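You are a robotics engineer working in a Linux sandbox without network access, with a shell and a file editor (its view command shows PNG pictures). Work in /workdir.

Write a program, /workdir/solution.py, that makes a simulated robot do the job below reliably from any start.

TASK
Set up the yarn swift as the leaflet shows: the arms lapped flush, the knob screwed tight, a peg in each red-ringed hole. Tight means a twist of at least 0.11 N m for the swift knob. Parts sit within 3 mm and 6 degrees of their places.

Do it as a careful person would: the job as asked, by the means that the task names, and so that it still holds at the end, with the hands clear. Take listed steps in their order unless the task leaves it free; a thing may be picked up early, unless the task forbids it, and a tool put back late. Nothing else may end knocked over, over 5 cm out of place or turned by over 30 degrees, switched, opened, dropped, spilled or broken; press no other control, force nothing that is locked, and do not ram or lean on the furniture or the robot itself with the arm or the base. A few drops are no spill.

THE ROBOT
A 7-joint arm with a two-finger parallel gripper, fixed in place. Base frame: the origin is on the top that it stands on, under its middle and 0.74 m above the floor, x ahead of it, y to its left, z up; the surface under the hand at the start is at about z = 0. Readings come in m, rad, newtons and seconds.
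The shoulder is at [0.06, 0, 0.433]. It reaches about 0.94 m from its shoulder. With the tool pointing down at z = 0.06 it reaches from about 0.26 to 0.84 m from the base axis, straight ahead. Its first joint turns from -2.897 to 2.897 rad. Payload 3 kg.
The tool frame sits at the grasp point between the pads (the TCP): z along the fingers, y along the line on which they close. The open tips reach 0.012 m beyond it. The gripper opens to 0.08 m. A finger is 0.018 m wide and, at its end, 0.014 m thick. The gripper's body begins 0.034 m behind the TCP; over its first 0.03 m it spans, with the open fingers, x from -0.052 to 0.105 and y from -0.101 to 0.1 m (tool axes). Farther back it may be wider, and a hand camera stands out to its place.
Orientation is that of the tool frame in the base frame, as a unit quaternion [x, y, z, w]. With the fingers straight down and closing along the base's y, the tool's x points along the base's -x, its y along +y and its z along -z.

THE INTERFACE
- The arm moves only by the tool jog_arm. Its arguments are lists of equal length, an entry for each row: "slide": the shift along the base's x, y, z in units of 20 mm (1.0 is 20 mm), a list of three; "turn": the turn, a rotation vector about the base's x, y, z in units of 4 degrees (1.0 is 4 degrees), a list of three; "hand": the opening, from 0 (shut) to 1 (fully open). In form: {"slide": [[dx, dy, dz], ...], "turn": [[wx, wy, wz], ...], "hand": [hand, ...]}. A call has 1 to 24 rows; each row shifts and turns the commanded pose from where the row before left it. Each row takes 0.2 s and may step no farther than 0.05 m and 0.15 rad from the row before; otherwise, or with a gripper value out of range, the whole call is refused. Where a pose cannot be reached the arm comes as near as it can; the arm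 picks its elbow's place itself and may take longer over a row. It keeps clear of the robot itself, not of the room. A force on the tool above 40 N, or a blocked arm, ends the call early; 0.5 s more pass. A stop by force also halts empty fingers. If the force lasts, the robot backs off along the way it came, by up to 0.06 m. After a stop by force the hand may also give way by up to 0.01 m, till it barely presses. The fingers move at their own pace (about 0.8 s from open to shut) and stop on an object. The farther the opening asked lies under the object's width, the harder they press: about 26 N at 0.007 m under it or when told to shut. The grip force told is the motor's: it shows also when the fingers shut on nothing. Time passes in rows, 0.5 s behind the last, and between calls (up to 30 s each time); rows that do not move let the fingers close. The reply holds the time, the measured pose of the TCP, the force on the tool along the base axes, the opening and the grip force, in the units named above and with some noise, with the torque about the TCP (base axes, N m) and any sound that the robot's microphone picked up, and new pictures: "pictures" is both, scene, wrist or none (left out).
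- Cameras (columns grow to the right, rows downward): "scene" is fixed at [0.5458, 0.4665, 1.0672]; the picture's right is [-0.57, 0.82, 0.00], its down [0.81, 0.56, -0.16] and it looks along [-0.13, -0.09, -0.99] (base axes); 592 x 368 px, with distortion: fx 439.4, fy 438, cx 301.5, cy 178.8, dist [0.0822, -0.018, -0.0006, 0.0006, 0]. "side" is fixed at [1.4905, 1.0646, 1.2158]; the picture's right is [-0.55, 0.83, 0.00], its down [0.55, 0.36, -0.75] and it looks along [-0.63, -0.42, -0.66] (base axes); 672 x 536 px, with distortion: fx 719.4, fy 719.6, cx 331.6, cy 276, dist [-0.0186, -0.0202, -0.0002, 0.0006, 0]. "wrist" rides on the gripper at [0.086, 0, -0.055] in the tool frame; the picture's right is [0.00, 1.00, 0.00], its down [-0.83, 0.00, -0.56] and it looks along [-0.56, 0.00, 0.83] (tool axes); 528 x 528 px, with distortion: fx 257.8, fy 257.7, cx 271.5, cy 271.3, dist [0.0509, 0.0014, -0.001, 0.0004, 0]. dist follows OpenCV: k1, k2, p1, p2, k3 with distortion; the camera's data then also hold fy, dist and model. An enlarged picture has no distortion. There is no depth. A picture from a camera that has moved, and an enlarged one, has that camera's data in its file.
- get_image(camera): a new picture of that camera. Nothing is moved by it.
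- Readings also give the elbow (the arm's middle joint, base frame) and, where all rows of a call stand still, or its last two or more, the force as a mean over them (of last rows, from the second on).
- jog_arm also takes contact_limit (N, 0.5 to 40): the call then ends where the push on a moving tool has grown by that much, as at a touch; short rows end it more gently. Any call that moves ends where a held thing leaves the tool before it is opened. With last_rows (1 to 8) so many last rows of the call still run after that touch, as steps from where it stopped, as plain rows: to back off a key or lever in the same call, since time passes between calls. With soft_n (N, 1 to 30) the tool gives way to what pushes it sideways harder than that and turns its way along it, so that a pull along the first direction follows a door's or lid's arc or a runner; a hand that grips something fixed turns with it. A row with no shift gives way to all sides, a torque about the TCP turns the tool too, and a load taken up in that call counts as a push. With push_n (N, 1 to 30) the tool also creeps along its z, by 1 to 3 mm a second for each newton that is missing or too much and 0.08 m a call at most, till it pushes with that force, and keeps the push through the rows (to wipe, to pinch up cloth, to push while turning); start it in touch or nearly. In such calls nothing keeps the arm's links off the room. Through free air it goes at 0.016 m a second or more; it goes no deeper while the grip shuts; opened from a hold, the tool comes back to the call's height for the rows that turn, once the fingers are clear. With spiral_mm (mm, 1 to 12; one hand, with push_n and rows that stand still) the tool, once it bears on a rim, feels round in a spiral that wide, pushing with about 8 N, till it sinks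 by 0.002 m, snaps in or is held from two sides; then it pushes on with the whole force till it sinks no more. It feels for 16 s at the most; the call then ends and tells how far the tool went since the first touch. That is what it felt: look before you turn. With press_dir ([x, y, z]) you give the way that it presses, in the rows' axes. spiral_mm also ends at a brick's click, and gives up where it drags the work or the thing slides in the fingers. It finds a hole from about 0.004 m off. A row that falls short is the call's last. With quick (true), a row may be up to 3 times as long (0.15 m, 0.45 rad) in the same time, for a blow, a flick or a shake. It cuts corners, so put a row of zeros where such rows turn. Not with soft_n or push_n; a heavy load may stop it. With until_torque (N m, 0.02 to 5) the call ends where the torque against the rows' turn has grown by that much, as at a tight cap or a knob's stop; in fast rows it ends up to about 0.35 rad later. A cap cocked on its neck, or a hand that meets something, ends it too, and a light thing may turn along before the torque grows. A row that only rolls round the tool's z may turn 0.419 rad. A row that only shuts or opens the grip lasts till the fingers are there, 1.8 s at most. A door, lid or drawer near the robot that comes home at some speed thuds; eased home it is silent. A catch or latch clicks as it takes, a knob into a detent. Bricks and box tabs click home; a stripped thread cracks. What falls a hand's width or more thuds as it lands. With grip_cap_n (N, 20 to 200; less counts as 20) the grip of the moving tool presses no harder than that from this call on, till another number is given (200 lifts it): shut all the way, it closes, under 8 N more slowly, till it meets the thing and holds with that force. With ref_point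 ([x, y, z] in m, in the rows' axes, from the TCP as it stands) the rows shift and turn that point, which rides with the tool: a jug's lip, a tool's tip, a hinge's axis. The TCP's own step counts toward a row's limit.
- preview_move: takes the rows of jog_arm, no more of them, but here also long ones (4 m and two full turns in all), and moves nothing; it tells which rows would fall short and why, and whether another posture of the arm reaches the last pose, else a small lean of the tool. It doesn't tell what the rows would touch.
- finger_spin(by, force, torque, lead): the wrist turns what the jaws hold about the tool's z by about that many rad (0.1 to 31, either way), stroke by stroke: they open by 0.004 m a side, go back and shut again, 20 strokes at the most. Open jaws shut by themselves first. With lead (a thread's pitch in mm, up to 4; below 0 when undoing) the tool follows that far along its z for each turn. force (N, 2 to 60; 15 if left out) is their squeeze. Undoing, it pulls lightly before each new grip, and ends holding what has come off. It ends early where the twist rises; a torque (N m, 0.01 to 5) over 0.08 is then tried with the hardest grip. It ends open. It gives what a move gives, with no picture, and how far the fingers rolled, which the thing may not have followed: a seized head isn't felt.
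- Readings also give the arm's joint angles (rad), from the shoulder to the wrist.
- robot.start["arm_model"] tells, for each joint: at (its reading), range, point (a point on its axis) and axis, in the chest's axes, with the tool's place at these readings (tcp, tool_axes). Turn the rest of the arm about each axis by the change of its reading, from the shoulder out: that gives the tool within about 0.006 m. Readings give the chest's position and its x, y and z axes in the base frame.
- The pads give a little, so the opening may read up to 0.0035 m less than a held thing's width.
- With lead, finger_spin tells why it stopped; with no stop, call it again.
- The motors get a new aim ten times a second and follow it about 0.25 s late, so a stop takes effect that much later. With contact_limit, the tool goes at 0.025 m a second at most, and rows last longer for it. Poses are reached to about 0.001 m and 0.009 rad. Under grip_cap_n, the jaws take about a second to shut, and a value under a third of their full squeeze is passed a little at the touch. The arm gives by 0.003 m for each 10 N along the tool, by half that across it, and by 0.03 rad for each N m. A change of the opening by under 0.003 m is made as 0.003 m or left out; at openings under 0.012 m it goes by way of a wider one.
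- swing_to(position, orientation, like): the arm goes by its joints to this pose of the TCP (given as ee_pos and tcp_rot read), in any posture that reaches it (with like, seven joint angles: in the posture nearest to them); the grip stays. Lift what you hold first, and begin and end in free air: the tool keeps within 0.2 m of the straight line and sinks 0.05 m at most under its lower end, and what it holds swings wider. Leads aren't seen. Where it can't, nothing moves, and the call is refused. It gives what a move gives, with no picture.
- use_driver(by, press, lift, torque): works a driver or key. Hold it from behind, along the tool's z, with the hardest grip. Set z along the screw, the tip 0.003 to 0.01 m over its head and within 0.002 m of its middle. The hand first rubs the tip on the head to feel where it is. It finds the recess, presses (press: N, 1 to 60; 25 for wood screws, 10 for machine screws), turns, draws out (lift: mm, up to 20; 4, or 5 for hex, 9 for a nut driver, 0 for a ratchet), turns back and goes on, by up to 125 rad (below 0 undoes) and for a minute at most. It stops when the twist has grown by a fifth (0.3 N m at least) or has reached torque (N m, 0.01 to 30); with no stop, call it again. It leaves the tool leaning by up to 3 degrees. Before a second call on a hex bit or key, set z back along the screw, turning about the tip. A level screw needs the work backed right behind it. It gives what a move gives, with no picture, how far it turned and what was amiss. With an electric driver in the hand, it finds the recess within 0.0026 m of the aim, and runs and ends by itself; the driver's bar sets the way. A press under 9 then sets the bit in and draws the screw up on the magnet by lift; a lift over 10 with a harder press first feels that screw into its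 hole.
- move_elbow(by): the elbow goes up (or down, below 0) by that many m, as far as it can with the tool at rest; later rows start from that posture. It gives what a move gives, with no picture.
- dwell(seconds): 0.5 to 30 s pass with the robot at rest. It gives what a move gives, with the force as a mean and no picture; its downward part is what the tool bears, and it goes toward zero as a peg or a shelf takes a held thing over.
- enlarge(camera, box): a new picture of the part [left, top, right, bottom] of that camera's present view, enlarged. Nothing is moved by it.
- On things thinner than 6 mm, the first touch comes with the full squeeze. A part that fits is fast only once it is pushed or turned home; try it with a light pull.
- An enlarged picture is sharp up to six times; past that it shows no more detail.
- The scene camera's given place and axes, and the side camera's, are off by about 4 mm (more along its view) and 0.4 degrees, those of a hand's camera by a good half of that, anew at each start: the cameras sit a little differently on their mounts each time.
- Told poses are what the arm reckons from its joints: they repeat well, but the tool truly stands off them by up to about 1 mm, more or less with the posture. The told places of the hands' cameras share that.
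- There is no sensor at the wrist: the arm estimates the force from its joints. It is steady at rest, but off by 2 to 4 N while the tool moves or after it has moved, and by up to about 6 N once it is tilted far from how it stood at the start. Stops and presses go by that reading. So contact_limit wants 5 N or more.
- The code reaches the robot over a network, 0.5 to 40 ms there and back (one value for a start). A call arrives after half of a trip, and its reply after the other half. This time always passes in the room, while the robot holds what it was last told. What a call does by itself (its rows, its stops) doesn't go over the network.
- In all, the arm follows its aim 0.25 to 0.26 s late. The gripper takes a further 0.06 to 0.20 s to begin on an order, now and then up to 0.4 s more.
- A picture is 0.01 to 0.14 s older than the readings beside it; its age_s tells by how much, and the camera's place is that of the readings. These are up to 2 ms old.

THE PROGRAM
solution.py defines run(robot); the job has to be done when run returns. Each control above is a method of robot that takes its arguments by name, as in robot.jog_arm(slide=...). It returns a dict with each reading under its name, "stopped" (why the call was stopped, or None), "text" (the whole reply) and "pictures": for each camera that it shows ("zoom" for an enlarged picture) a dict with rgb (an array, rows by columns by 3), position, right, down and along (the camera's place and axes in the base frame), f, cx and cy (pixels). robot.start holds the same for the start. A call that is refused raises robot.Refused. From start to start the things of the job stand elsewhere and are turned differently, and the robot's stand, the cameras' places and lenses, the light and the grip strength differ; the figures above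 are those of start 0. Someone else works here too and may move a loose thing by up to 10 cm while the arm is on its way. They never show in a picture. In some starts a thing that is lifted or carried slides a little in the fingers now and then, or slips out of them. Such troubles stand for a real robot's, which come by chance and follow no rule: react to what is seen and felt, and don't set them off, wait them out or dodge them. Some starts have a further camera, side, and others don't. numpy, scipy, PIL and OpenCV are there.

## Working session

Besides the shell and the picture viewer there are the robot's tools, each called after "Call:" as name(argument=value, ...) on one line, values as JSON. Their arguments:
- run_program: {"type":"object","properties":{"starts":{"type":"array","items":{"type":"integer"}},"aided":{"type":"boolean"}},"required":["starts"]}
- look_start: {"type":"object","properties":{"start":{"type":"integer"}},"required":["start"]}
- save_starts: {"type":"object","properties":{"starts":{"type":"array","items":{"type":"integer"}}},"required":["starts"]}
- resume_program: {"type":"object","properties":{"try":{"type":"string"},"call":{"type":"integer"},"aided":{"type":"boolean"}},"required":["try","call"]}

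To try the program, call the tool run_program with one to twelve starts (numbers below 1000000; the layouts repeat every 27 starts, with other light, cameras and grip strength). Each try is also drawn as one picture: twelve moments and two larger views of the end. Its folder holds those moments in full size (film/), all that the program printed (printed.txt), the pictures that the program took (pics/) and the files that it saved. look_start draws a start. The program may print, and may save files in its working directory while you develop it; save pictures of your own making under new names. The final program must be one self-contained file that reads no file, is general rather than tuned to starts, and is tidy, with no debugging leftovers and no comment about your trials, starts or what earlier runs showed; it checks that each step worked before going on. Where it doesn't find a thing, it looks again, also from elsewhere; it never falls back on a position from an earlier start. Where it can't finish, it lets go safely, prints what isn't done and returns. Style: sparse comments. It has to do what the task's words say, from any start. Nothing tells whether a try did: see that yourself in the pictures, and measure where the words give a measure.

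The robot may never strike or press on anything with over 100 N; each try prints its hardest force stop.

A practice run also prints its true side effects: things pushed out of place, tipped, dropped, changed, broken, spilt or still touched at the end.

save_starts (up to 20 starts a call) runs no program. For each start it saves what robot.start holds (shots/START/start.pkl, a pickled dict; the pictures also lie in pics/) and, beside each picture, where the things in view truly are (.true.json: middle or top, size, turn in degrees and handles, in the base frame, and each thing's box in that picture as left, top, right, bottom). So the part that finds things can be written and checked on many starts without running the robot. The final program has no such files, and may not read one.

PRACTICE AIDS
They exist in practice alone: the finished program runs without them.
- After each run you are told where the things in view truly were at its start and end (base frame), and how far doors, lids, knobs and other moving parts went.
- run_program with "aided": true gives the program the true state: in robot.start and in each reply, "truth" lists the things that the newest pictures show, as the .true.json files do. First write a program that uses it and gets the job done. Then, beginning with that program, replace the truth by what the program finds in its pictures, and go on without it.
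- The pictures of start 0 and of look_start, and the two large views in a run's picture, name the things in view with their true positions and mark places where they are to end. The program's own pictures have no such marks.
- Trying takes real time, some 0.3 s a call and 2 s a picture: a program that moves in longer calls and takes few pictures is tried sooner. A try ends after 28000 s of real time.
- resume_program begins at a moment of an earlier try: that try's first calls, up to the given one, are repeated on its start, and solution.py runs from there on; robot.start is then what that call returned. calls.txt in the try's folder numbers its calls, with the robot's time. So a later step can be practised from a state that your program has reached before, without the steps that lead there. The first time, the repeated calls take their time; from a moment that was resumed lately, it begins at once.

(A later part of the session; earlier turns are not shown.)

```bash
cd /workdir; sed -n 1352,1800p solution.py
```

```text
# ---------------------------------------------------------------- handling

REGRASP, DRAG = 200.0, 600.0
SEATS = {'ring': RING_SEAT, 'lower arm': ARM_SEAT, 'upper arm': ARM_SEAT, 'knob': THREAD_START}
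ENDS = (Frame(), upright((0, 0, 0), np.pi))
HOLES = tuple(product(ARMS, (-PEG_RADIUS, PEG_RADIUS)))


class Handler(Scout):
    """Gets each part into the fingers in a way that lets it be set on its seat."""

    def __init__(self, robot):
        super().__init__(robot)
        self.angle, self.hole = 0.0, HOLES[0]

    def on_spindle(self, height, yaw=0.0):
        return upright(self.at['foot'].p + UP * height, yaw)

    def crossed(self, angle):
        """The bench as it will be with both arms on."""
        return self.bench.supposing({arm: self.on_spindle(ARM_SEAT, angle + k * np.pi / 2) for k, arm in enumerate(ARMS)})

    def seat(self, name, at):
        if name in PEGS:
            arm, x = self.hole
            return upright(at[arm]((x, 0, 0.018)) * FLAT + UP * (CROSS_TOP - TENON), bearing(at[arm].R[:, 0]))
        return self.on_spindle(SEATS[name], bearing(at[ARMS[0]].R[:, 1]) if name == ARMS[1] else self.angle)

    def seated(self, name, frame):
        return length(frame.p - self.seat(name, self.at).p) < (0.005 if name in PEGS else 0.003) and frame.R[2, 2] > np.cos(0.1)

    def find(self, name):
        """A part that was last over its seat may have fallen onto it."""
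        if name in self.at and KINDS[name].width:
            seat = self.seat(name, self.at)
            if length((self.at[name].p - seat.p) * FLAT) < 0.03 and self.identify(name, [seat, Frame(UP * 0.009) @ seat]):
                return
        super().find(name)

    def plan(self, bench, name):
        """The cost and the number of the best grasp, counting the placing that follows from it."""
        kind, frame = KINDS[name], bench.at[name]
        poses, sequels = grasps(kind, frame), {}
        costs = bench.grasp_costs(name) + 0.2 * abs(poses[:, 3] - self.hand.pose[3])
        for k in np.flatnonzero(costs < min(costs.min() + REGRASP, BLOCKED)):
            held = gripped(kind, poses[k], frame)
            tilt = round(upright_tilt(held), 1)
            if tilt not in sequels:
                sequels[tilt] = min(bench.placing_costs(name, held, self.seat(name, bench.at)).min(),
                                    REGRASP + 100 * abs(tilt) * (name not in ARMS))
            costs[k] += sequels[tilt]
        return costs.min(), np.argmin(costs)

    def pick(self, name):
        for _ in range(10):
            cost, choice = self.plan(self.bench, name)
            if cost >= REGRASP:
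                self.inspect(name)
                self.spin_cross(lambda bench, _: min(self.plan(bench, name)[0], DRAG + bench.press_costs(name).min()))
                cost, choice = self.plan(self.bench, name)
            if cost >= BLOCKED:
                self.drag(name)
            elif self.grasp(name, choice):
                return
        raise Trouble(f'the {name} could not be grasped')

    def grasp(self, name, choice):
        """Come down over a part, measuring it twice on the way, and take it by the chosen grasp.

        Returns False where the part turns out to lie otherwise than planned for.
        """
        kind, low = KINDS[name], 3 if name in PEGS else 2
        pose = grasps(kind, self.at[name])[choice]
        self.hand.asked = kind.opening
        self.travel(shaft(pose)[-1])
        for high in (True, False):
            seen = self.locate(name) or (not high and self.hidden(name))
            aim = grasps(kind, self.at[name])[choice]
            if (not seen or length((aim - pose) * [1, 1, 1, 0.1, 0]) > 0.012
                    or self.bench.approach_costs(aim[None], kind.opening, [name])[0] >= BLOCKED):
                break
            pose = aim
            if high and self.hand.feel(shaft(pose)[low:][::-1], 12):
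                break
        else:
            self.hand.move(shaft(pose)[low], within=0.001)
            if self.take(name, pose):
                return True
            seen = False
        self.hand.follow(shaft(pose)[-1:])
        if not seen:
            self.bench.failed.append(pose)
            self.find(name)
        return False

    def take(self, name, pose):
        """From just above the pose: go down, shut the fingers and lift. Returns whether they hold the part."""
        if not self.hand.feel([pose], 10):
            self.held = gripped(KINDS[name], self.hand.pose, self.at[name])
            self.shut_on(name)
        self.hand.rise()
        return self.holding is not None

    def shut_on(self, name):
        """Shut the fingers. Returns whether they hold the part; if not, they open again."""
        self.hand.grip(0.0)
        if abs(self.hand.opening - KINDS[name].width + 0.001) < 0.0025:
            self.hand.width, self.holding = self.hand.opening, name
            self.racked = [peg for peg in self.racked if peg != name]
            del self.at[name]
        else:
            self.hand.grip(KINDS[name].opening)
        return self.holding is not None

    def release(self, frame):
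        name, self.holding = self.holding, None
        self.at[name] = frame
        if name in PEGS and self.held(KINDS[name].middle)[2] > 0.0085 and frame.R[2, 2] > 0.9:
            self.wipe_off(name, frame.R[:, 0])
        else:
            self.hand.grip(KINDS[name].opening)
        self.hand.rise()

    def wipe_off(self, peg, along):
        """A peg whose head has slid down to the pads can cling to one; let its hole pull it off."""
        self.hand.grip(0.05)
        pose = self.hand.pose
        sides = pose + np.outer([0.016, -0.016], np.r_[along, 0, 0])
        for side in sides[self.bench.cost(sides, 0.05, [peg]) < BLOCKED]:
            self.hand.feel([side], 10)
        self.hand.follow([pose], step=0.008)

    def plan_drag(self, name):
        """The fingers' opening, whether they hook the part, their pose, and the pull that makes room for a grasp."""
        def outcome(pull):
            if self.bench.clearances(name, [Frame(pull * share) @ frame for share in (0.3, 0.6, 1)]).min() < 0.002:
                return BLOCKED
            after = self.bench.supposing({name: Frame(pull) @ frame})
            return (min(after.grasp_costs(name, TILTS[::3]).min(), REGRASP) + 40 * length(pull)
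                    + 500 * cKDTree(self.spots()).query((frame(kind.centre) + pull) * FLAT)[0]
                    + 20 * (name in ARMS) * pull @ frame.R[:, 2] / length(pull))

        kind, frame, spans = KINDS[name], self.at[name], (0.035, 0.07, 0.11)
        outcomes = {angle: [outcome(span * heading(angle)) for span in spans] for angle in AROUND[::3]}
        for hooked, opening in product((True, False) if name == 'knob' else (False,), (0.0, 0.08)):
            best = (BLOCKED / 3, None, None)
            for angle in outcomes:
                poses = presses(kind, frame, opening) - hooked * np.r_[0.036 * heading(angle) + 0.016 * UP, 0, 0]
                costs = self.bench.approach_costs(poses, opening, [] if hooked else [name])
                costs += 60 * hooked * abs(np.sin(2 * (poses[:, 3] - angle)))
                poses, costs = poses[np.argsort(costs)[:30]], np.sort(costs)[:30]
                for span, rest in zip(spans, outcomes[angle]):
                    shift = np.r_[(span + 0.01 * hooked) * heading(angle), 0, 0]
                    if rest + costs[0] / 3 < best[0]:
                        totals = rest + (costs + self.bench.cost(poses + shift / 2, opening, [name])
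                                         + self.bench.approach_costs(poses + shift, opening, [name])) / 3
                        best = min(best, (totals.min(), poses[np.argmin(totals)], shift), key=lambda plan: plan[0])
            if best[1] is not None:
                return opening, hooked, *best[1:]
        raise Trouble(f'there is no room to get at the {name}')

    def drag(self, name):
        """Draw a part along with a fingertip, set behind it or pressed on it; an arm on edge topples."""
        self.hand.asked, hooked, pose, shift = self.plan_drag(name)
        self.travel(shaft(pose)[-1])
        if not self.hand.feel(shaft(pose)[not hooked:][::-1], 12) and (hooked or self.hand.feel([raised(pose, -0.012)], 5)):
            start = raised(self.hand.pose, -0.0015)
            self.hand.follow([start], [start + shift], step=0.005, contact_limit=12 if hooked else 35)
            moved = (self.hand.pose - start)[:3] * FLAT - 0.01 * hooked * shift[:3] / length(shift)
            self.at[name] = Frame(moved) @ self.at[name]
            self.hand.follow([self.hand.pose - 0.004 * hooked * shift / length(shift)])
        self.hand.rise()
        self.hand.asked = KINDS[name].opening
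        self.inspect(name)

    def spots(self):
        """Points of the table among which the parts were laid out."""
        points = grid(np.arange(-0.3, 0.9, 0.025), np.arange(-0.9, 0.9, 0.025), [0])
        return points[self.room.find_simplex(points[:, :2]) >= 0]

    def put_down(self):
        """Lay the held part on a free spot, as nearly upright as can be and ready for its next grasp."""
        name, kind = self.holding, KINDS[self.holding]
        wanted = wrap(upright_tilt(self.held) - kind.pitches)
        tilts = np.clip(wanted, -0.5, 0.85)
        rest = np.argmin(np.maximum(abs(wanted - tilts), 0.5))
        overturned = name in ARMS and rest > 0
        bench = self.crossed(self.angle) if name == 'knob' and ARMS[1] not in self.built else self.bench
        spots = self.spots()
        places = list(product(spots[bench.gap(spots) > 0.04], AROUND[::1 if name in ARMS else 3]))
        np.random.default_rng(0).shuffle(places)

        def frames(tilt):
            return [kind.lay(spot, tool_axes([0, 0, 0, yaw, tilt]) @ self.held.R) for spot, yaw in places]

        lying = frames(wanted[rest])
        inside = [self.room.find_simplex(frame(kind.box * [0.9, 0, 1])[:, :2]).min() >= 0 for frame in lying]
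        places = [place for place, good in zip(places, inside & (bench.clearances(name, lying) > 0.015)) if good][:800]
        if not places:
            raise Trouble(f'there is no room to put the {name} down')
        lying = frames(wanted[rest])
        poses = poses_of([(frame @ self.held.inverse()).p for frame in frames(tilts[rest])],
                         np.array([yaw for _, yaw in places]), tilts[rest])
        costs = bench.approach_costs(poses, kind.opening, load=self.load) + 5 * length(poses[:, :3] - self.hand.pose[:3])
        if overturned:
            costs += np.minimum(*(self.somersault_costs(lying, end) for end in ENDS))
        best = (BLOCKED, None)
        for _ in range(10):
            k = np.argmin(costs)
            if costs[k] + 20 < best[0]:
                best = min(best, (costs[k] + (0 if overturned else self.plan(bench.supposing({name: lying[k]}), name)[0]), k),
                           key=lambda plan: plan[0])
            costs[length((poses - poses[k]) * [1, 1, 0, 0.05 * (name != 'knob'), 0]) < 0.06] = np.inf
        choice = best[1]
        if choice is None:
            raise Trouble(f'there is no room to put the {name} down')
        self.travel(shaft(poses[choice])[-1])
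        self.hand.feel([*shaft(poses[choice])[::-1], raised(poses[choice], -0.01)], 6)
        self.release(lying[choice])
        if kind.pitches[rest] or tilts[rest] != wanted[rest]:
            self.find(name)
        if overturned:
            self.overturn(name)

    def somersault_costs(self, frames, end):
        ways = np.array([somersault(frame @ end) for frame in frames])
        swing = np.vstack([(frame @ end)(grid(np.linspace(-0.42, 0.2, 12), [0], [0])) * FLAT + UP * 0.18 for frame in frames])
        return (self.bench.cost(ways.reshape(-1, 5), 0.05, ARMS).reshape(len(frames), -1).max(1)
                + crowding(self.bench.gap(swing) - 0.04).reshape(len(frames), -1).max(1))

    def overturn(self, name):
        """Turn an arm that lies with its notch the wrong way end over end."""
        self.inspect(name)
        frame = self.at[name]
        cost, end = min(((self.somersault_costs([frame], end)[0], end) for end in ENDS), key=lambda plan: plan[0])
        if frame.R[2, 2] > -0.9 or cost >= BLOCKED:
            return
        way = somersault(frame @ end)
        self.hand.asked = KINDS[name].opening
        self.travel(shaft(way[0])[-1])
        self.hand.move(shaft(way[0])[2], within=0.001)
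        if self.take(name, way[0]):
            self.hand.follow(way[1:3], way[3:4], step=0.02)
            self.hand.feel(way[4:], 20)
            self.release(frame @ OVERTURNED)
            self.inspect(name)


# ---------------------------------------------------------------- the job

class Job(Handler):
    """The steps of the leaflet."""

    def plan_cross(self):
        """Choose the cross's turn that leaves most room for all later steps."""
        def placing(bench, name, seat):
            kind, frame = KINDS[name], Frame(MIDDLE)
            return min(bench.placing_costs(name, gripped(kind, grasps(kind, frame, [0.0])[0], frame), seat).min(), 60)

        plans = []
        for angle in np.arange(12) * np.pi / 24:
            bench = self.crossed(angle)
            total = min(bench.grasp_costs('knob', TILTS[::3]).min(), 15)
            for arm in ARMS:
                gap = bench.clearances(arm, [bench.at[arm]], ['foot', 'ring', *ARMS])[0]
                total += 3 * placing(bench, arm, bench.at[arm]) + crowding(gap / 3)
            total += sum(placing(bench, PEGS[0], bench.at[arm] @ Frame((x, 0, 0.003))) for arm, x in HOLES)
            for yaw in (angle, angle + np.pi / 2):
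                half_built = self.bench.supposing({ARMS[0]: self.on_spindle(ARM_SEAT, yaw)})
                plans.append((total + min(half_built.grasp_costs(ARMS[1], TILTS[:5]).min(), 60), yaw))
        self.angle = min(plans)[1]

    def prepare_cross(self):
        """Tell the arms apart, choose the cross's turn, and move the knob away if that would shut it in."""
        if not self.holding:
            self.inspect(ARMS[0])
            self.plan_cross()
            if self.crossed(self.angle).grasp_costs('knob').min() < self.bench.grasp_costs('knob').min() + 15:
                return True
            self.pick('knob')
        self.put_down()
        return True

    def measure_seat(self, name):
        if name in PEGS:
            arm, x = self.hole
            return self.measure_cross(arm, (x, 0, 0.018))
        return self.measure_foot() and (name != ARMS[1] or self.measure_cross(ARMS[0]))

    def insert(self):
        """Lower the held part onto its seat, aiming by the wrist camera.

        Returns False where the way that it is held leaves no room for that.
        """
        name, kind = self.holding, KINDS[self.holding]
        depth = TENON + 0.004 if name in PEGS else SPINDLE_TOP - SEATS[name]
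        lift = 0.02 if name in ARMS else 0.0
        for _ in range(8):
            seat = self.seat(name, self.at)
            poses, costs = placings(kind, self.held, seat), self.bench.placing_costs(name, self.held, seat)
            if name in PEGS:
                costs += 3 * abs(np.sin(poses[:, 3] - bearing(seat.R[:, 0])))
            choice = np.argmin(costs + 0.2 * abs(poses[:, 3] - self.hand.pose[3]))
            if costs[choice] >= BLOCKED:
                return False
            self.travel(within_reach(raised(poses[choice], depth + 0.014 + lift)))
            self.measure_held()
            if lift or abs(upright_tilt(self.held) - poses[choice, 4]) > 0.1:
                lift = 0.0
                continue
            if not self.measure_seat(name):
                self.bench.failed.append(poses[choice])
                self.find_swift()
                if name == ARMS[0]:
                    self.plan_cross()
                continue
            pose = placings(kind, self.held, self.seat(name, self.at))[choice]
            if length((pose - poses[choice]) * [1, 1, 1, 0.1, 0.1]) > 0.012:
                continue
            self.hand.move(raised(pose, depth + 0.004), step=0.01, within=0.0004)
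            for force in (6, 8):
                self.hand.feel([raised(pose, -0.004)], force)
                if self.hand.pose[2] - pose[2] < 0.0035:
                    return True
            self.bench.failed.append(pose)
            self.hand.follow([raised(pose, depth + 0.014)], step=0.01)
        return False

    def bring(self, name):
        """Fetch a part and lower it onto its seat. Returns whether it is there, still held."""
        if not self.holding:
            self.pick(name)
        if self.insert():
            return True
        self.put_down()
        return False

    def leave(self):
        """Let go of the held part and see where it then lies, unless it clings to the fingers."""
        name, peg = self.holding, self.holding in PEGS
        seat = self.seat(name, self.at)
        self.release(seat)
        views = [self.hand.zoom(seat.p + UP * (0.05 if peg else 0.01), 0.06)] + [self.hand.look() for _ in range(name in ARMS)]
        for view in views:
            self.hide_others(view, [name], seat.p[2] + (0.025 if peg else 0.004))
        shape = SEATED_PEG if peg else KINDS[name].shape
        frame, quality, _ = fit(views, shape, seat, [0.0007, 0.0007, 0.005, 0.03, 0.03, 0.03], 0.006)
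        if (quality < 0.5 or not self.seated(name, frame)) and not self.shut_on(name):
            self.find_swift()
            self.find(name)

    def mount(self, *names):
        """Seat the one of these parts that is easiest to take. Returns whether one is seen on its seat."""
        def seated():
            return [name for name in names if name in self.at and self.seated(name, self.at[name])]

        def easiest():
            return min(names, key=lambda name: self.bench.grasp_costs(name, TILTS[::3]).min())

        if not seated() and self.bring(self.holding or easiest()):
            self.leave()
        self.built += seated()
        return bool(seated())

    def screw_on(self):
        """Bring the knob and screw it down the whole thread, from a square grasp on the spindle's axis."""
        if not self.bring('knob'):
            return False
        kind, pose, seat = KINDS['knob'], self.hand.pose, self.seat('knob', self.at)
        square = np.r_[grasps(kind, seat, [0.0])[0, :3], pose[3], 0]
        self.hand.width, self.holding, self.at['knob'] = 0.0, None, seat
        if length((pose - square) * [1, 1, 0.5, 0, 0.06]) > 0.002:
            self.hand.grip(kind.opening)
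            self.hand.move(square, step=0.008, within=0.0005)
        travel, thread = 0.0, THREAD_START - KNOB_SEAT
        for _ in range(5):
            reply = self.hand.robot.finger_spin(by=25, force=15, torque=KNOB_TORQUE, lead=THREAD_PITCH * 1000)
            self.hand.note(reply, touch=True)
            travel += THREAD_PITCH * reply['fingers rolled'] / (2 * np.pi)
            tight = 'torque asked for' in (reply['stopped'] or '')
            if tight or not travel:
                break
        self.hand.grip(kind.opening)
        self.hand.rise()
        if not tight:
            self.find('knob')
            return False
        if travel < 0.85 * thread:
            raise Trouble('the knob jams before it is down')
        self.at['knob'] = self.on_spindle(KNOB_SEAT)
        self.built.append('knob')
        return True

    def persist(self, step, *names):
        """Repeat a step until it has worked; after a mishap, first see where things are now."""
        self.bench.failed.clear()
        for _ in range(10):
            try:
                if step(*names):
                    return
            except Mishap as mishap:
                print(f'Trying again: {mishap}')
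                self.hand.rise()
                if self.holding and not self.hand.width:
                    name, self.holding = self.holding, None
                    self.hand.grip(KINDS[name].opening)
                    self.at[name] = upright((tool_frame(self.hand.pose) @ self.held)(KINDS[name].centre) * FLAT)
                    self.find(name)
                self.find_swift()
        raise Trouble('a step failed again and again')

    def work(self):
        self.take_bearings()
        self.persist(self.mount, 'ring')
        self.persist(self.prepare_cross)
        for arm in ARMS:
            self.persist(self.mount, arm)
        self.persist(self.screw_on)
        for self.hole in HOLES:
            self.persist(self.mount, *(peg for peg in PEGS if peg not in self.built))

    def stand_down(self):
        """Let go of anything still held, and take the hand away."""
        with suppress(Trouble, self.hand.robot.Refused):
            if self.holding and self.hand.width:
                self.put_down()
        with suppress(Trouble, self.hand.robot.Refused):
            if self.holding and self.hand.width:
                self.hand.feel([raised(self.hand.pose, -self.hand.pose[2])], 6)
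        with suppress(Trouble, self.hand.robot.Refused):
            self.holding = None
            self.hand.grip(max(self.hand.asked, min(self.hand.opening + 0.019, 0.08)))
            self.hand.rise()
            self.hover(self.hand.pose[:3], 0.35)


def run(robot):
    job = Job(robot)
    try:
        job.work()
    except (Trouble, robot.Refused) as trouble:
        missing = [name for name in (*SEATS, *PEGS) if name not in job.built]
        print(f'Not done: {trouble}. Not fitted: {", ".join(missing)}.')
    job.stand_down()
```

Call:
run_program(starts=[260,261,262,263,264,265,266,267,268,269,270,271])

```text
start 260: the program ran to its end; ended at 650 s after 357 calls; force stops 0; side effects: none; picture: runs/075_start260/film.png
truly, at the start (base frame, m): 
truly, at the end (base frame, m): swift foot middle [0.631, -0.003, 0.041], turned -138.0 degrees; thrust ring middle [0.632, -0.003, 0.045], turned 125.0 degrees; swift arm middle [0.631, -0.003, 0.058], turned -158.0 degrees; swift arm middle [0.631, -0.003, 0.058], turned -68.0 degrees; yarn peg middle [0.501, -0.055, 0.1], turned 29.0 degrees; yarn peg middle [0.761, 0.05, 0.1], turned 28.0 degrees; yarn peg middle [0.684, -0.133, 0.1], turned 107.0 degrees; yarn peg middle [0.579, 0.127, 0.1], turned 137.0 degrees; swift knob middle [0.631, -0.003, 0.082], turned -157.0 degrees

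start 261: the program ran to its end; ended at 763 s after 412 calls; force stops 0; side effects: none; picture: runs/075_start261/film.png
truly, at the start (base frame, m): swift foot middle [0.443, 0.384, 0.041], turned -130.0 degrees; thrust ring middle [0.39, 0.195, 0.005], turned -73.0 degrees; swift arm middle [0.675, 0.342, 0.009], turned -73.0 degrees; swift arm middle [0.815, 0.263, 0.009], turned -86.0 degrees; yarn peg middle [0.207, 0.3, 0.057], turned -180.0 degrees; yarn peg middle [0.162, 0.3, 0.057], turned -180.0 degrees; yarn peg middle [0.117, 0.3, 0.057], turned -180.0 degrees; yarn peg middle [0.072, 0.3, 0.057], turned -180.0 degrees; swift knob middle [0.258, 0.391, 0.014], turned 79.0 degrees; leaflet middle [0.436, -0.001, 0.133], turned 171.0 degrees
truly, at the end (base frame, m): swift foot middle [0.443, 0.384, 0.041], turned -130.0 degrees; thrust ring middle [0.444, 0.384, 0.045], turned -73.0 degrees; swift arm middle [0.444, 0.384, 0.058], turned -128.0 degrees; swift arm middle [0.443, 0.384, 0.058], turned -38.0 degrees; yarn peg middle [0.358, 0.273, 0.1], turned -127.0 degrees; yarn peg middle [0.53, 0.495, 0.1], turned -157.0 degrees; yarn peg middle [0.554, 0.298, 0.1], turned 100.0 degrees; yarn peg middle [0.333, 0.469, 0.1], turned -146.0 degrees; swift knob middle [0.443, 0.384, 0.082], turned 85.0 degrees

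start 262: the program ran to its end; ended at 700 s after 373 calls; force stops 0; side effects: none; picture: runs/075_start262/film.png
truly, at the start (base frame, m): swift foot middle [0.704, -0.095, 0.041], turned 127.0 degrees; thrust ring middle [0.606, 0.046, 0.005], turned -9.0 degrees; swift arm middle [0.695, -0.307, 0.009], turned -139.0 degrees; swift arm middle [0.822, -0.325, 0.009], turned -135.0 degrees; yarn peg middle [0.43, 0.065, 0.057], turned 135.0 degrees; yarn peg middle [0.398, 0.097, 0.057], turned 135.0 degrees; yarn peg middle [0.366, 0.129, 0.057], turned 135.0 degrees; yarn peg middle [0.334, 0.161, 0.057], turned 135.0 degrees; swift knob middle [0.489, -0.019, 0.014], turned 172.0 degrees; leaflet middle [0.334, -0.201, 0.133], turned 119.0 degrees
truly, at the end (base frame, m): swift foot middle [0.703, -0.095, 0.041], turned 127.0 degrees; thrust ring middle [0.703, -0.095, 0.045], turned -5.0 degrees; swift arm middle [0.703, -0.095, 0.058], turned -158.0 degrees; swift arm middle [0.703, -0.095, 0.058], turned -68.0 degrees; yarn peg middle [0.573, -0.148, 0.1], turned 29.0 degrees; yarn peg middle [0.832, -0.041, 0.1], turned 28.0 degrees; yarn peg middle [0.757, -0.224, 0.1], turned 107.0 degrees; yarn peg middle [0.65, 0.034, 0.1], turned 137.0 degrees; swift knob middle [0.703, -0.095, 0.082], turned 176.0 degrees

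start 263: the program ran to its end; ended at 639 s after 353 calls; force stops 0; side effects: none; picture: runs/075_start263/film.png
truly, at the start (base frame, m): swift foot middle [0.488, 0.227, 0.041], turned -176.0 degrees; thrust ring middle [0.497, 0.414, 0.005], turned -175.0 degrees; swift arm middle [0.298, 0.307, 0.009], turned 80.0 degrees; swift arm middle [0.316, -0.024, 0.009], turned -158.0 degrees; yarn peg middle [0.35, 0.543, 0.057], turned 90.0 degrees; yarn peg middle [0.35, 0.588, 0.057], turned 90.0 degrees; yarn peg middle [0.35, 0.633, 0.057], turned 90.0 degrees; yarn peg middle [0.35, 0.678, 0.057], turned 90.0 degrees; swift knob middle [0.473, 0.69, 0.014], turned -160.0 degrees; leaflet middle [0.089, 0.377, 0.133], turned 103.0 degrees
truly, at the end (base frame, m): swift foot middle [0.488, 0.226, 0.041], turned -175.0 degrees; thrust ring middle [0.489, 0.226, 0.045], turned -174.0 degrees; swift arm middle [0.489, 0.226, 0.058], turned 157.0 degrees; swift arm middle [0.488, 0.226, 0.058], turned -113.0 degrees; yarn peg middle [0.617, 0.171, 0.1], turned 158.0 degrees; yarn peg middle [0.359, 0.281, 0.1], turned 158.0 degrees; yarn peg middle [0.543, 0.355, 0.1], turned 68.0 degrees; yarn peg middle [0.434, 0.097, 0.1], turned 85.0 degrees; swift knob middle [0.488, 0.226, 0.082], turned 179.0 degrees

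start 264: the program ran to its end; ended at 656 s after 352 calls; force stops 0; side effects: none; picture: runs/075_start264/film.png
truly, at the start (base frame, m): swift foot middle [0.469, -0.064, 0.041], turned -78.0 degrees; thrust ring middle [0.385, 0.188, 0.005], turned 23.0 degrees; swift arm middle [0.654, -0.19, 0.009], turned 33.0 degrees; swift arm middle [0.747, -0.37, 0.009], turned -141.0 degrees; yarn peg middle [0.359, 0.065, 0.057], turned 135.0 degrees; yarn peg middle [0.327, 0.097, 0.057], turned 135.0 degrees; yarn peg middle [0.295, 0.129, 0.057], turned 135.0 degrees; yarn peg middle [0.263, 0.161, 0.057], turned 135.0 degrees; swift knob middle [0.273, -0.031, 0.014], turned -99.0 degrees; lantern cane middle [0.237, 0.407, 0.047], turned 135.0 degrees; lantern cane middle [0.21, 0.38, 0.047], turned 135.0 degrees; lantern cane middle [0.183, 0.353, 0.047], turned 135.0 degrees; lantern cane middle [0.156, 0.326, 0.047], turned 135.0 degrees; lantern cane middle [0.129, 0.299, 0.047], turned 135.0 degrees; lantern cane middle [0.103, 0.272, 0.047], turned 135.0 degrees; lantern ring middle [0.12, 0.474, 0.007], turned 135.0 degrees
truly, at the end (base frame, m): swift foot middle [0.469, -0.063, 0.041], turned -81.0 degrees; thrust ring middle [0.469, -0.064, 0.045], turned -19.0 degrees; swift arm middle [0.468, -0.063, 0.058], turned 22.0 degrees; swift arm middle [0.468, -0.063, 0.058], turned -68.0 degrees; yarn peg middle [0.338, -0.115, 0.1], turned 165.0 degrees; yarn peg middle [0.598, -0.011, 0.1], turned -174.0 degrees; yarn peg middle [0.52, -0.194, 0.1], turned 97.0 degrees; yarn peg middle [0.416, 0.067, 0.1], turned 66.0 degrees; swift knob middle [0.469, -0.063, 0.082], turned -99.0 degrees

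start 265: the program ran to its end; ended at 641 s after 349 calls; force stops 0; side effects: none; picture: runs/075_start265/film.png
truly, at the start (base frame, m): swift foot middle [0.333, 0.249, 0.041], turned 135.0 degrees; thrust ring middle [0.502, 0.28, 0.005], turned 70.0 degrees; swift arm middle [0.652, 0.311, 0.009], turned -112.0 degrees; swift arm middle [0.787, 0.279, 0.009], turned -89.0 degrees; yarn peg middle [0.207, 0.3, 0.057], turned -180.0 degrees; yarn peg middle [0.162, 0.3, 0.057], turned -180.0 degrees; yarn peg middle [0.117, 0.3, 0.057], turned -180.0 degrees; yarn peg middle [0.072, 0.3, 0.057], turned -180.0 degrees; swift knob middle [0.383, 0.4, 0.014], turned -58.0 degrees; leaflet middle [0.44, -0.019, 0.133], turned -180.0 degrees
truly, at the end (base frame, m): swift foot middle [0.333, 0.249, 0.041], turned 135.0 degrees; thrust ring middle [0.333, 0.249, 0.045], turned 67.0 degrees; swift arm middle [0.333, 0.249, 0.058], turned -135.0 degrees; swift arm middle [0.333, 0.249, 0.058], turned -45.0 degrees; yarn peg middle [0.234, 0.15, 0.1], turned -148.0 degrees; yarn peg middle [0.432, 0.348, 0.1], turned -165.0 degrees; yarn peg middle [0.432, 0.149, 0.1], turned 93.0 degrees; yarn peg middle [0.234, 0.348, 0.1], turned -117.0 degrees; swift knob middle [0.333, 0.249, 0.082], turned -64.0 degrees

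start 266: the program ran to its end; ended at 649 s after 351 calls; force stops 0; side effects: none; picture: runs/075_start266/film.png
truly, at the start (base frame, m): swift foot middle [0.234, 0.457, 0.041], turned 90.0 degrees; thrust ring middle [0.382, 0.328, 0.005], turned -92.0 degrees; swift arm middle [0.3, 0.184, 0.009], turned -162.0 degrees; swift arm middle [0.334, -0.02, 0.009], turned 174.0 degrees; yarn peg middle [0.3, 0.593, 0.057], turned 90.0 degrees; yarn peg middle [0.3, 0.638, 0.057], turned 90.0 degrees; yarn peg middle [0.3, 0.683, 0.057], turned 90.0 degrees; yarn peg middle [0.3, 0.728, 0.057], turned 90.0 degrees; swift knob middle [0.488, 0.718, 0.014], turned -78.0 degrees
truly, at the end (base frame, m): swift foot middle [0.234, 0.457, 0.041], turned 90.0 degrees; thrust ring middle [0.234, 0.457, 0.045], turned -103.0 degrees; swift arm middle [0.234, 0.456, 0.058], turned -142.0 degrees; swift arm middle [0.234, 0.456, 0.058], turned -52.0 degrees; yarn peg middle [0.148, 0.567, 0.1], turned 117.0 degrees; yarn peg middle [0.32, 0.346, 0.1], turned 140.0 degrees; yarn peg middle [0.345, 0.542, 0.1], turned 38.0 degrees; yarn peg middle [0.123, 0.37, 0.1], turned 38.0 degrees; swift knob middle [0.234, 0.457, 0.082], turned -110.0 degrees; leaflet middle [-0.033, 0.434, 0.133], turned 91.0 degrees

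start 267: the program ran to its end; ended at 654 s after 354 calls; force stops 0; side effects: none; picture: runs/075_start267/film.png
truly, at the start (base frame, m): swift foot middle [0.279, -0.339, 0.041], turned 37.0 degrees; thrust ring middle [0.652, -0.427, 0.005], turned 91.0 degrees; swift arm middle [0.109, -0.31, 0.009], turned -96.0 degrees; swift arm middle [-0.01, -0.342, 0.009], turned 101.0 degrees; yarn peg middle [0.593, -0.3, 0.057], turned 0.0 degrees; yarn peg middle [0.638, -0.3, 0.057], turned 0.0 degrees; yarn peg middle [0.683, -0.3, 0.057], turned 0.0 degrees; yarn peg middle [0.728, -0.3, 0.057], turned 0.0 degrees; swift knob middle [0.724, -0.441, 0.014], turned -59.0 degrees
truly, at the end (base frame, m): swift foot middle [0.278, -0.339, 0.041], turned 37.0 degrees; thrust ring middle [0.278, -0.339, 0.045], turned 80.0 degrees; swift arm middle [0.278, -0.338, 0.058], turned -105.0 degrees; swift arm middle [0.278, -0.339, 0.058], turned 165.0 degrees; yarn peg middle [0.243, -0.474, 0.1], turned 76.0 degrees; yarn peg middle [0.314, -0.203, 0.1], turned -104.0 degrees; yarn peg middle [0.414, -0.374, 0.1], turned -15.0 degrees; yarn peg middle [0.143, -0.304, 0.1], turned -3.0 degrees; swift knob middle [0.278, -0.339, 0.082], turned -42.0 degrees

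start 268: the program ran to its end; ended at 764 s after 430 calls; force stops 0; side effects: none; picture: runs/075_start268/film.png
truly, at the start (base frame, m): swift foot middle [0.414, -0.136, 0.041], turned 90.0 degrees; thrust ring middle [0.604, -0.005, 0.005], turned -81.0 degrees; swift arm middle [0.653, -0.276, 0.009], turned -113.0 degrees; swift arm middle [0.769, -0.375, 0.009], turned -127.0 degrees; yarn peg middle [0.324, 0.03, 0.057], turned 135.0 degrees; yarn peg middle [0.292, 0.062, 0.057], turned 135.0 degrees; yarn peg middle [0.26, 0.094, 0.057], turned 135.0 degrees; yarn peg middle [0.228, 0.126, 0.057], turned 135.0 degrees; swift knob middle [0.307, 0.257, 0.014], turned 62.0 degrees; leaflet middle [0.322, -0.443, 0.133], turned 131.0 degrees
truly, at the end (base frame, m): swift foot middle [0.414, -0.135, 0.041], turned 85.0 degrees; thrust ring middle [0.415, -0.136, 0.045], turned -85.0 degrees; swift arm middle [0.414, -0.136, 0.058], turned 176.0 degrees; swift arm middle [0.414, -0.135, 0.058], turned -94.0 degrees; yarn peg middle [0.275, -0.127, 0.1], turned 171.0 degrees; yarn peg middle [0.554, -0.144, 0.1], turned 171.0 degrees; yarn peg middle [0.406, -0.275, 0.1], turned 81.0 degrees; yarn peg middle [0.423, 0.004, 0.1], turned -159.0 degrees; swift knob middle [0.414, -0.135, 0.082], turned 56.0 degrees

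start 269: the program ran to its end; ended at 633 s after 334 calls; force stops 0; side effects: none; picture: runs/075_start269/film.png
truly, at the start (base frame, m): swift foot middle [0.44, 0.355, 0.041], turned -153.0 degrees; thrust ring middle [0.573, 0.451, 0.005], turned 5.0 degrees; swift arm middle [0.377, 0.151, 0.009], turned 2.0 degrees; swift arm middle [0.32, 0.012, 0.009], turned 169.0 degrees; yarn peg middle [0.35, 0.543, 0.057], turned 90.0 degrees; yarn peg middle [0.35, 0.588, 0.057], turned 90.0 degrees; yarn peg middle [0.35, 0.633, 0.057], turned 90.0 degrees; yarn peg middle [0.35, 0.678, 0.057], turned 90.0 degrees; swift knob middle [0.471, 0.535, 0.014], turned 166.0 degrees; leaflet middle [0.137, 0.441, 0.133], turned 105.0 degrees
truly, at the end (base frame, m): swift foot middle [0.441, 0.354, 0.041], turned -154.0 degrees; thrust ring middle [0.441, 0.355, 0.045], turned 4.0 degrees; swift arm middle [0.441, 0.354, 0.058], turned -38.0 degrees; swift arm middle [0.441, 0.354, 0.058], turned -128.0 degrees; yarn peg middle [0.551, 0.268, 0.1], turned 141.0 degrees; yarn peg middle [0.331, 0.441, 0.1], turned 141.0 degrees; yarn peg middle [0.354, 0.244, 0.1], turned 92.0 degrees; yarn peg middle [0.528, 0.464, 0.1], turned 52.0 degrees; swift knob middle [0.441, 0.354, 0.082], turned 178.0 degrees; leaflet middle [0.137, 0.441, 0.133], turned 105.0 degrees

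start 270: the program ran to its end; ended at 7 s after 5 calls; force stops 0; side effects: none; picture: runs/075_start270/film.png
truly, at the start (base frame, m): swift foot middle [0.271, 0.42, 0.041], turned -177.0 degrees; thrust ring middle [0.298, 0.211, 0.005], turned 130.0 degrees; swift arm middle [0.558, 0.277, 0.009], turned 110.0 degrees; swift arm middle [0.715, 0.339, 0.009], turned -76.0 degrees; yarn peg middle [0.207, 0.3, 0.057], turned 180.0 degrees; yarn peg middle [0.162, 0.3, 0.057], turned 180.0 degrees; yarn peg middle [0.117, 0.3, 0.057], turned 180.0 degrees; yarn peg middle [0.072, 0.3, 0.057], turned 180.0 degrees; swift knob middle [0.075, 0.481, 0.014], turned 54.0 degrees; lantern cane middle [-0.12, 0.379, 0.047], turned 180.0 degrees; lantern cane middle [-0.12, 0.417, 0.047], turned 180.0 degrees; lantern cane middle [-0.12, 0.341, 0.047], turned 180.0 degrees; lantern cane middle [-0.12, 0.455, 0.047], turned 180.0 degrees; lantern cane middle [-0.12, 0.303, 0.047], turned 180.0 degrees; lantern cane middle [-0.12, 0.265, 0.047], turned 180.0 degrees; knurled nut middle [-0.21, 0.28, 0.009], turned 180.0 degrees
truly, at the end (base frame, m): swift foot middle [0.271, 0.42, 0.041], turned -177.0 degrees; thrust ring middle [0.298, 0.211, 0.005], turned 130.0 degrees; swift arm middle [0.558, 0.277, 0.009], turned 110.0 degrees; swift arm middle [0.715, 0.339, 0.009], turned -76.0 degrees; yarn peg middle [0.207, 0.3, 0.057], turned 180.0 degrees; yarn peg middle [0.162, 0.3, 0.057], turned 180.0 degrees; yarn peg middle [0.117, 0.3, 0.057], turned 180.0 degrees; yarn peg middle [0.072, 0.3, 0.057], turned 180.0 degrees; swift knob middle [0.075, 0.481, 0.014], turned 54.0 degrees
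Not done: there is no free way for the arm. Not fitted: ring, lower arm, upper arm, knob, peg 1, peg 2, peg 3, peg 4.

start 271: the program ran to its end; ended at 679 s after 381 calls; force stops 0; side effects: none; picture: runs/075_start271/film.png
truly, at the start (base frame, m): swift foot middle [0.563, 0.069, 0.041], turned -87.0 degrees; thrust ring middle [0.653, 0.329, 0.005], turned 136.0 degrees; swift arm middle [0.346, -0.088, 0.009], turned 123.0 degrees; swift arm middle [0.265, -0.192, 0.009], turned 147.0 degrees; yarn peg middle [0.631, 0.207, 0.057], turned 45.0 degrees; yarn peg middle [0.663, 0.239, 0.057], turned 45.0 degrees; yarn peg middle [0.695, 0.27, 0.057], turned 45.0 degrees; yarn peg middle [0.727, 0.302, 0.057], turned 45.0 degrees; swift knob middle [0.717, 0.17, 0.014], turned 177.0 degrees
truly, at the end (base frame, m): swift foot middle [0.502, 0.119, 0.041], turned -88.0 degrees; thrust ring middle [0.503, 0.118, 0.045], turned 165.0 degrees; swift arm middle [0.502, 0.119, 0.058], turned 157.0 degrees; swift arm middle [0.502, 0.119, 0.058], turned -113.0 degrees; yarn peg middle [0.631, 0.063, 0.1], turned -18.0 degrees; yarn peg middle [0.373, 0.174, 0.1], turned -18.0 degrees; yarn peg middle [0.447, -0.01, 0.1], turned 51.0 degrees; yarn peg middle [0.557, 0.247, 0.1], turned 72.0 degrees; swift knob middle [0.502, 0.119, 0.082], turned -175.0 degrees; leaflet middle [0.294, 0.321, 0.133], turned 46.0 degrees
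```

```bash
cd /workdir; cat runs/075_start270/calls.txt | cut -c1-400; cat runs/075_start270/printed.txt; ls runs/075_start270 runs/075_start270/pics; echo; cat runs/075_start271/printed.txt; cat runs/075_start26*/printed.txt
```

```text
1 2.0 s jog_arm
2 2.0 s get_image
3 3.5 s jog_arm
4 4.6 s jog_arm
5 7.0 s jog_arm
Not done: there is no free way for the arm. Not fitted: ring, lower arm, upper arm, knob, peg 1, peg 2, peg 3, peg 4.
runs/075_start270:
calls.txt
film
film.png
pics
printed.txt
solution.py

runs/075_start270/pics:
000_scene.json
000_scene.png
000_side.json
000_side.png
000_wrist.json
000_wrist.png
002_scene.json
002_scene.png
```

View /workdir/runs/075_start270/film.png

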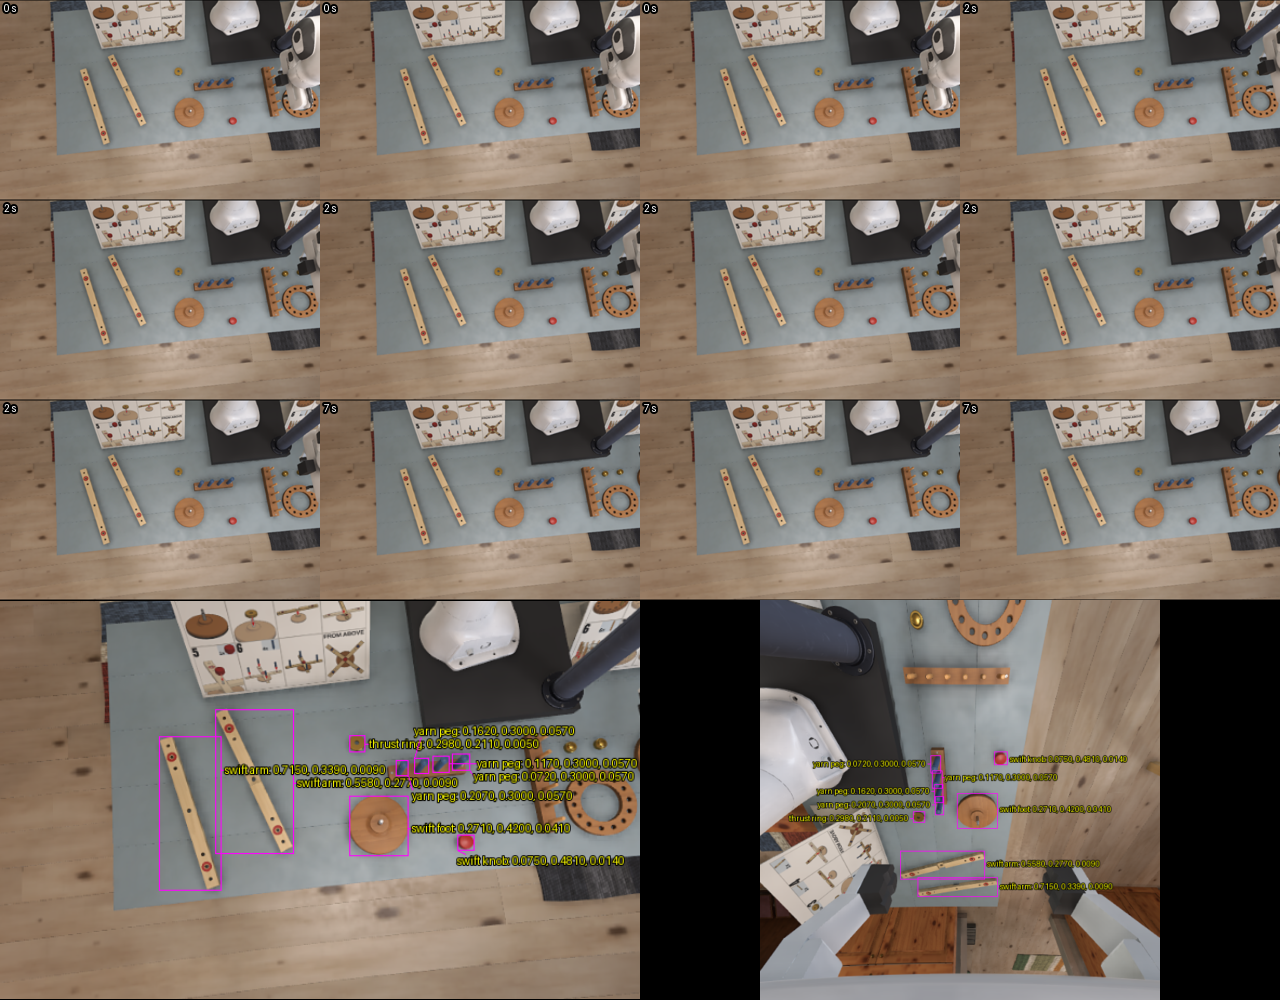

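Call:
save_starts(starts=[270])

```text
shots/270: start.pkl, pics/000_scene.true.json, pics/000_wrist.true.json, pics/000_side.true.json
```

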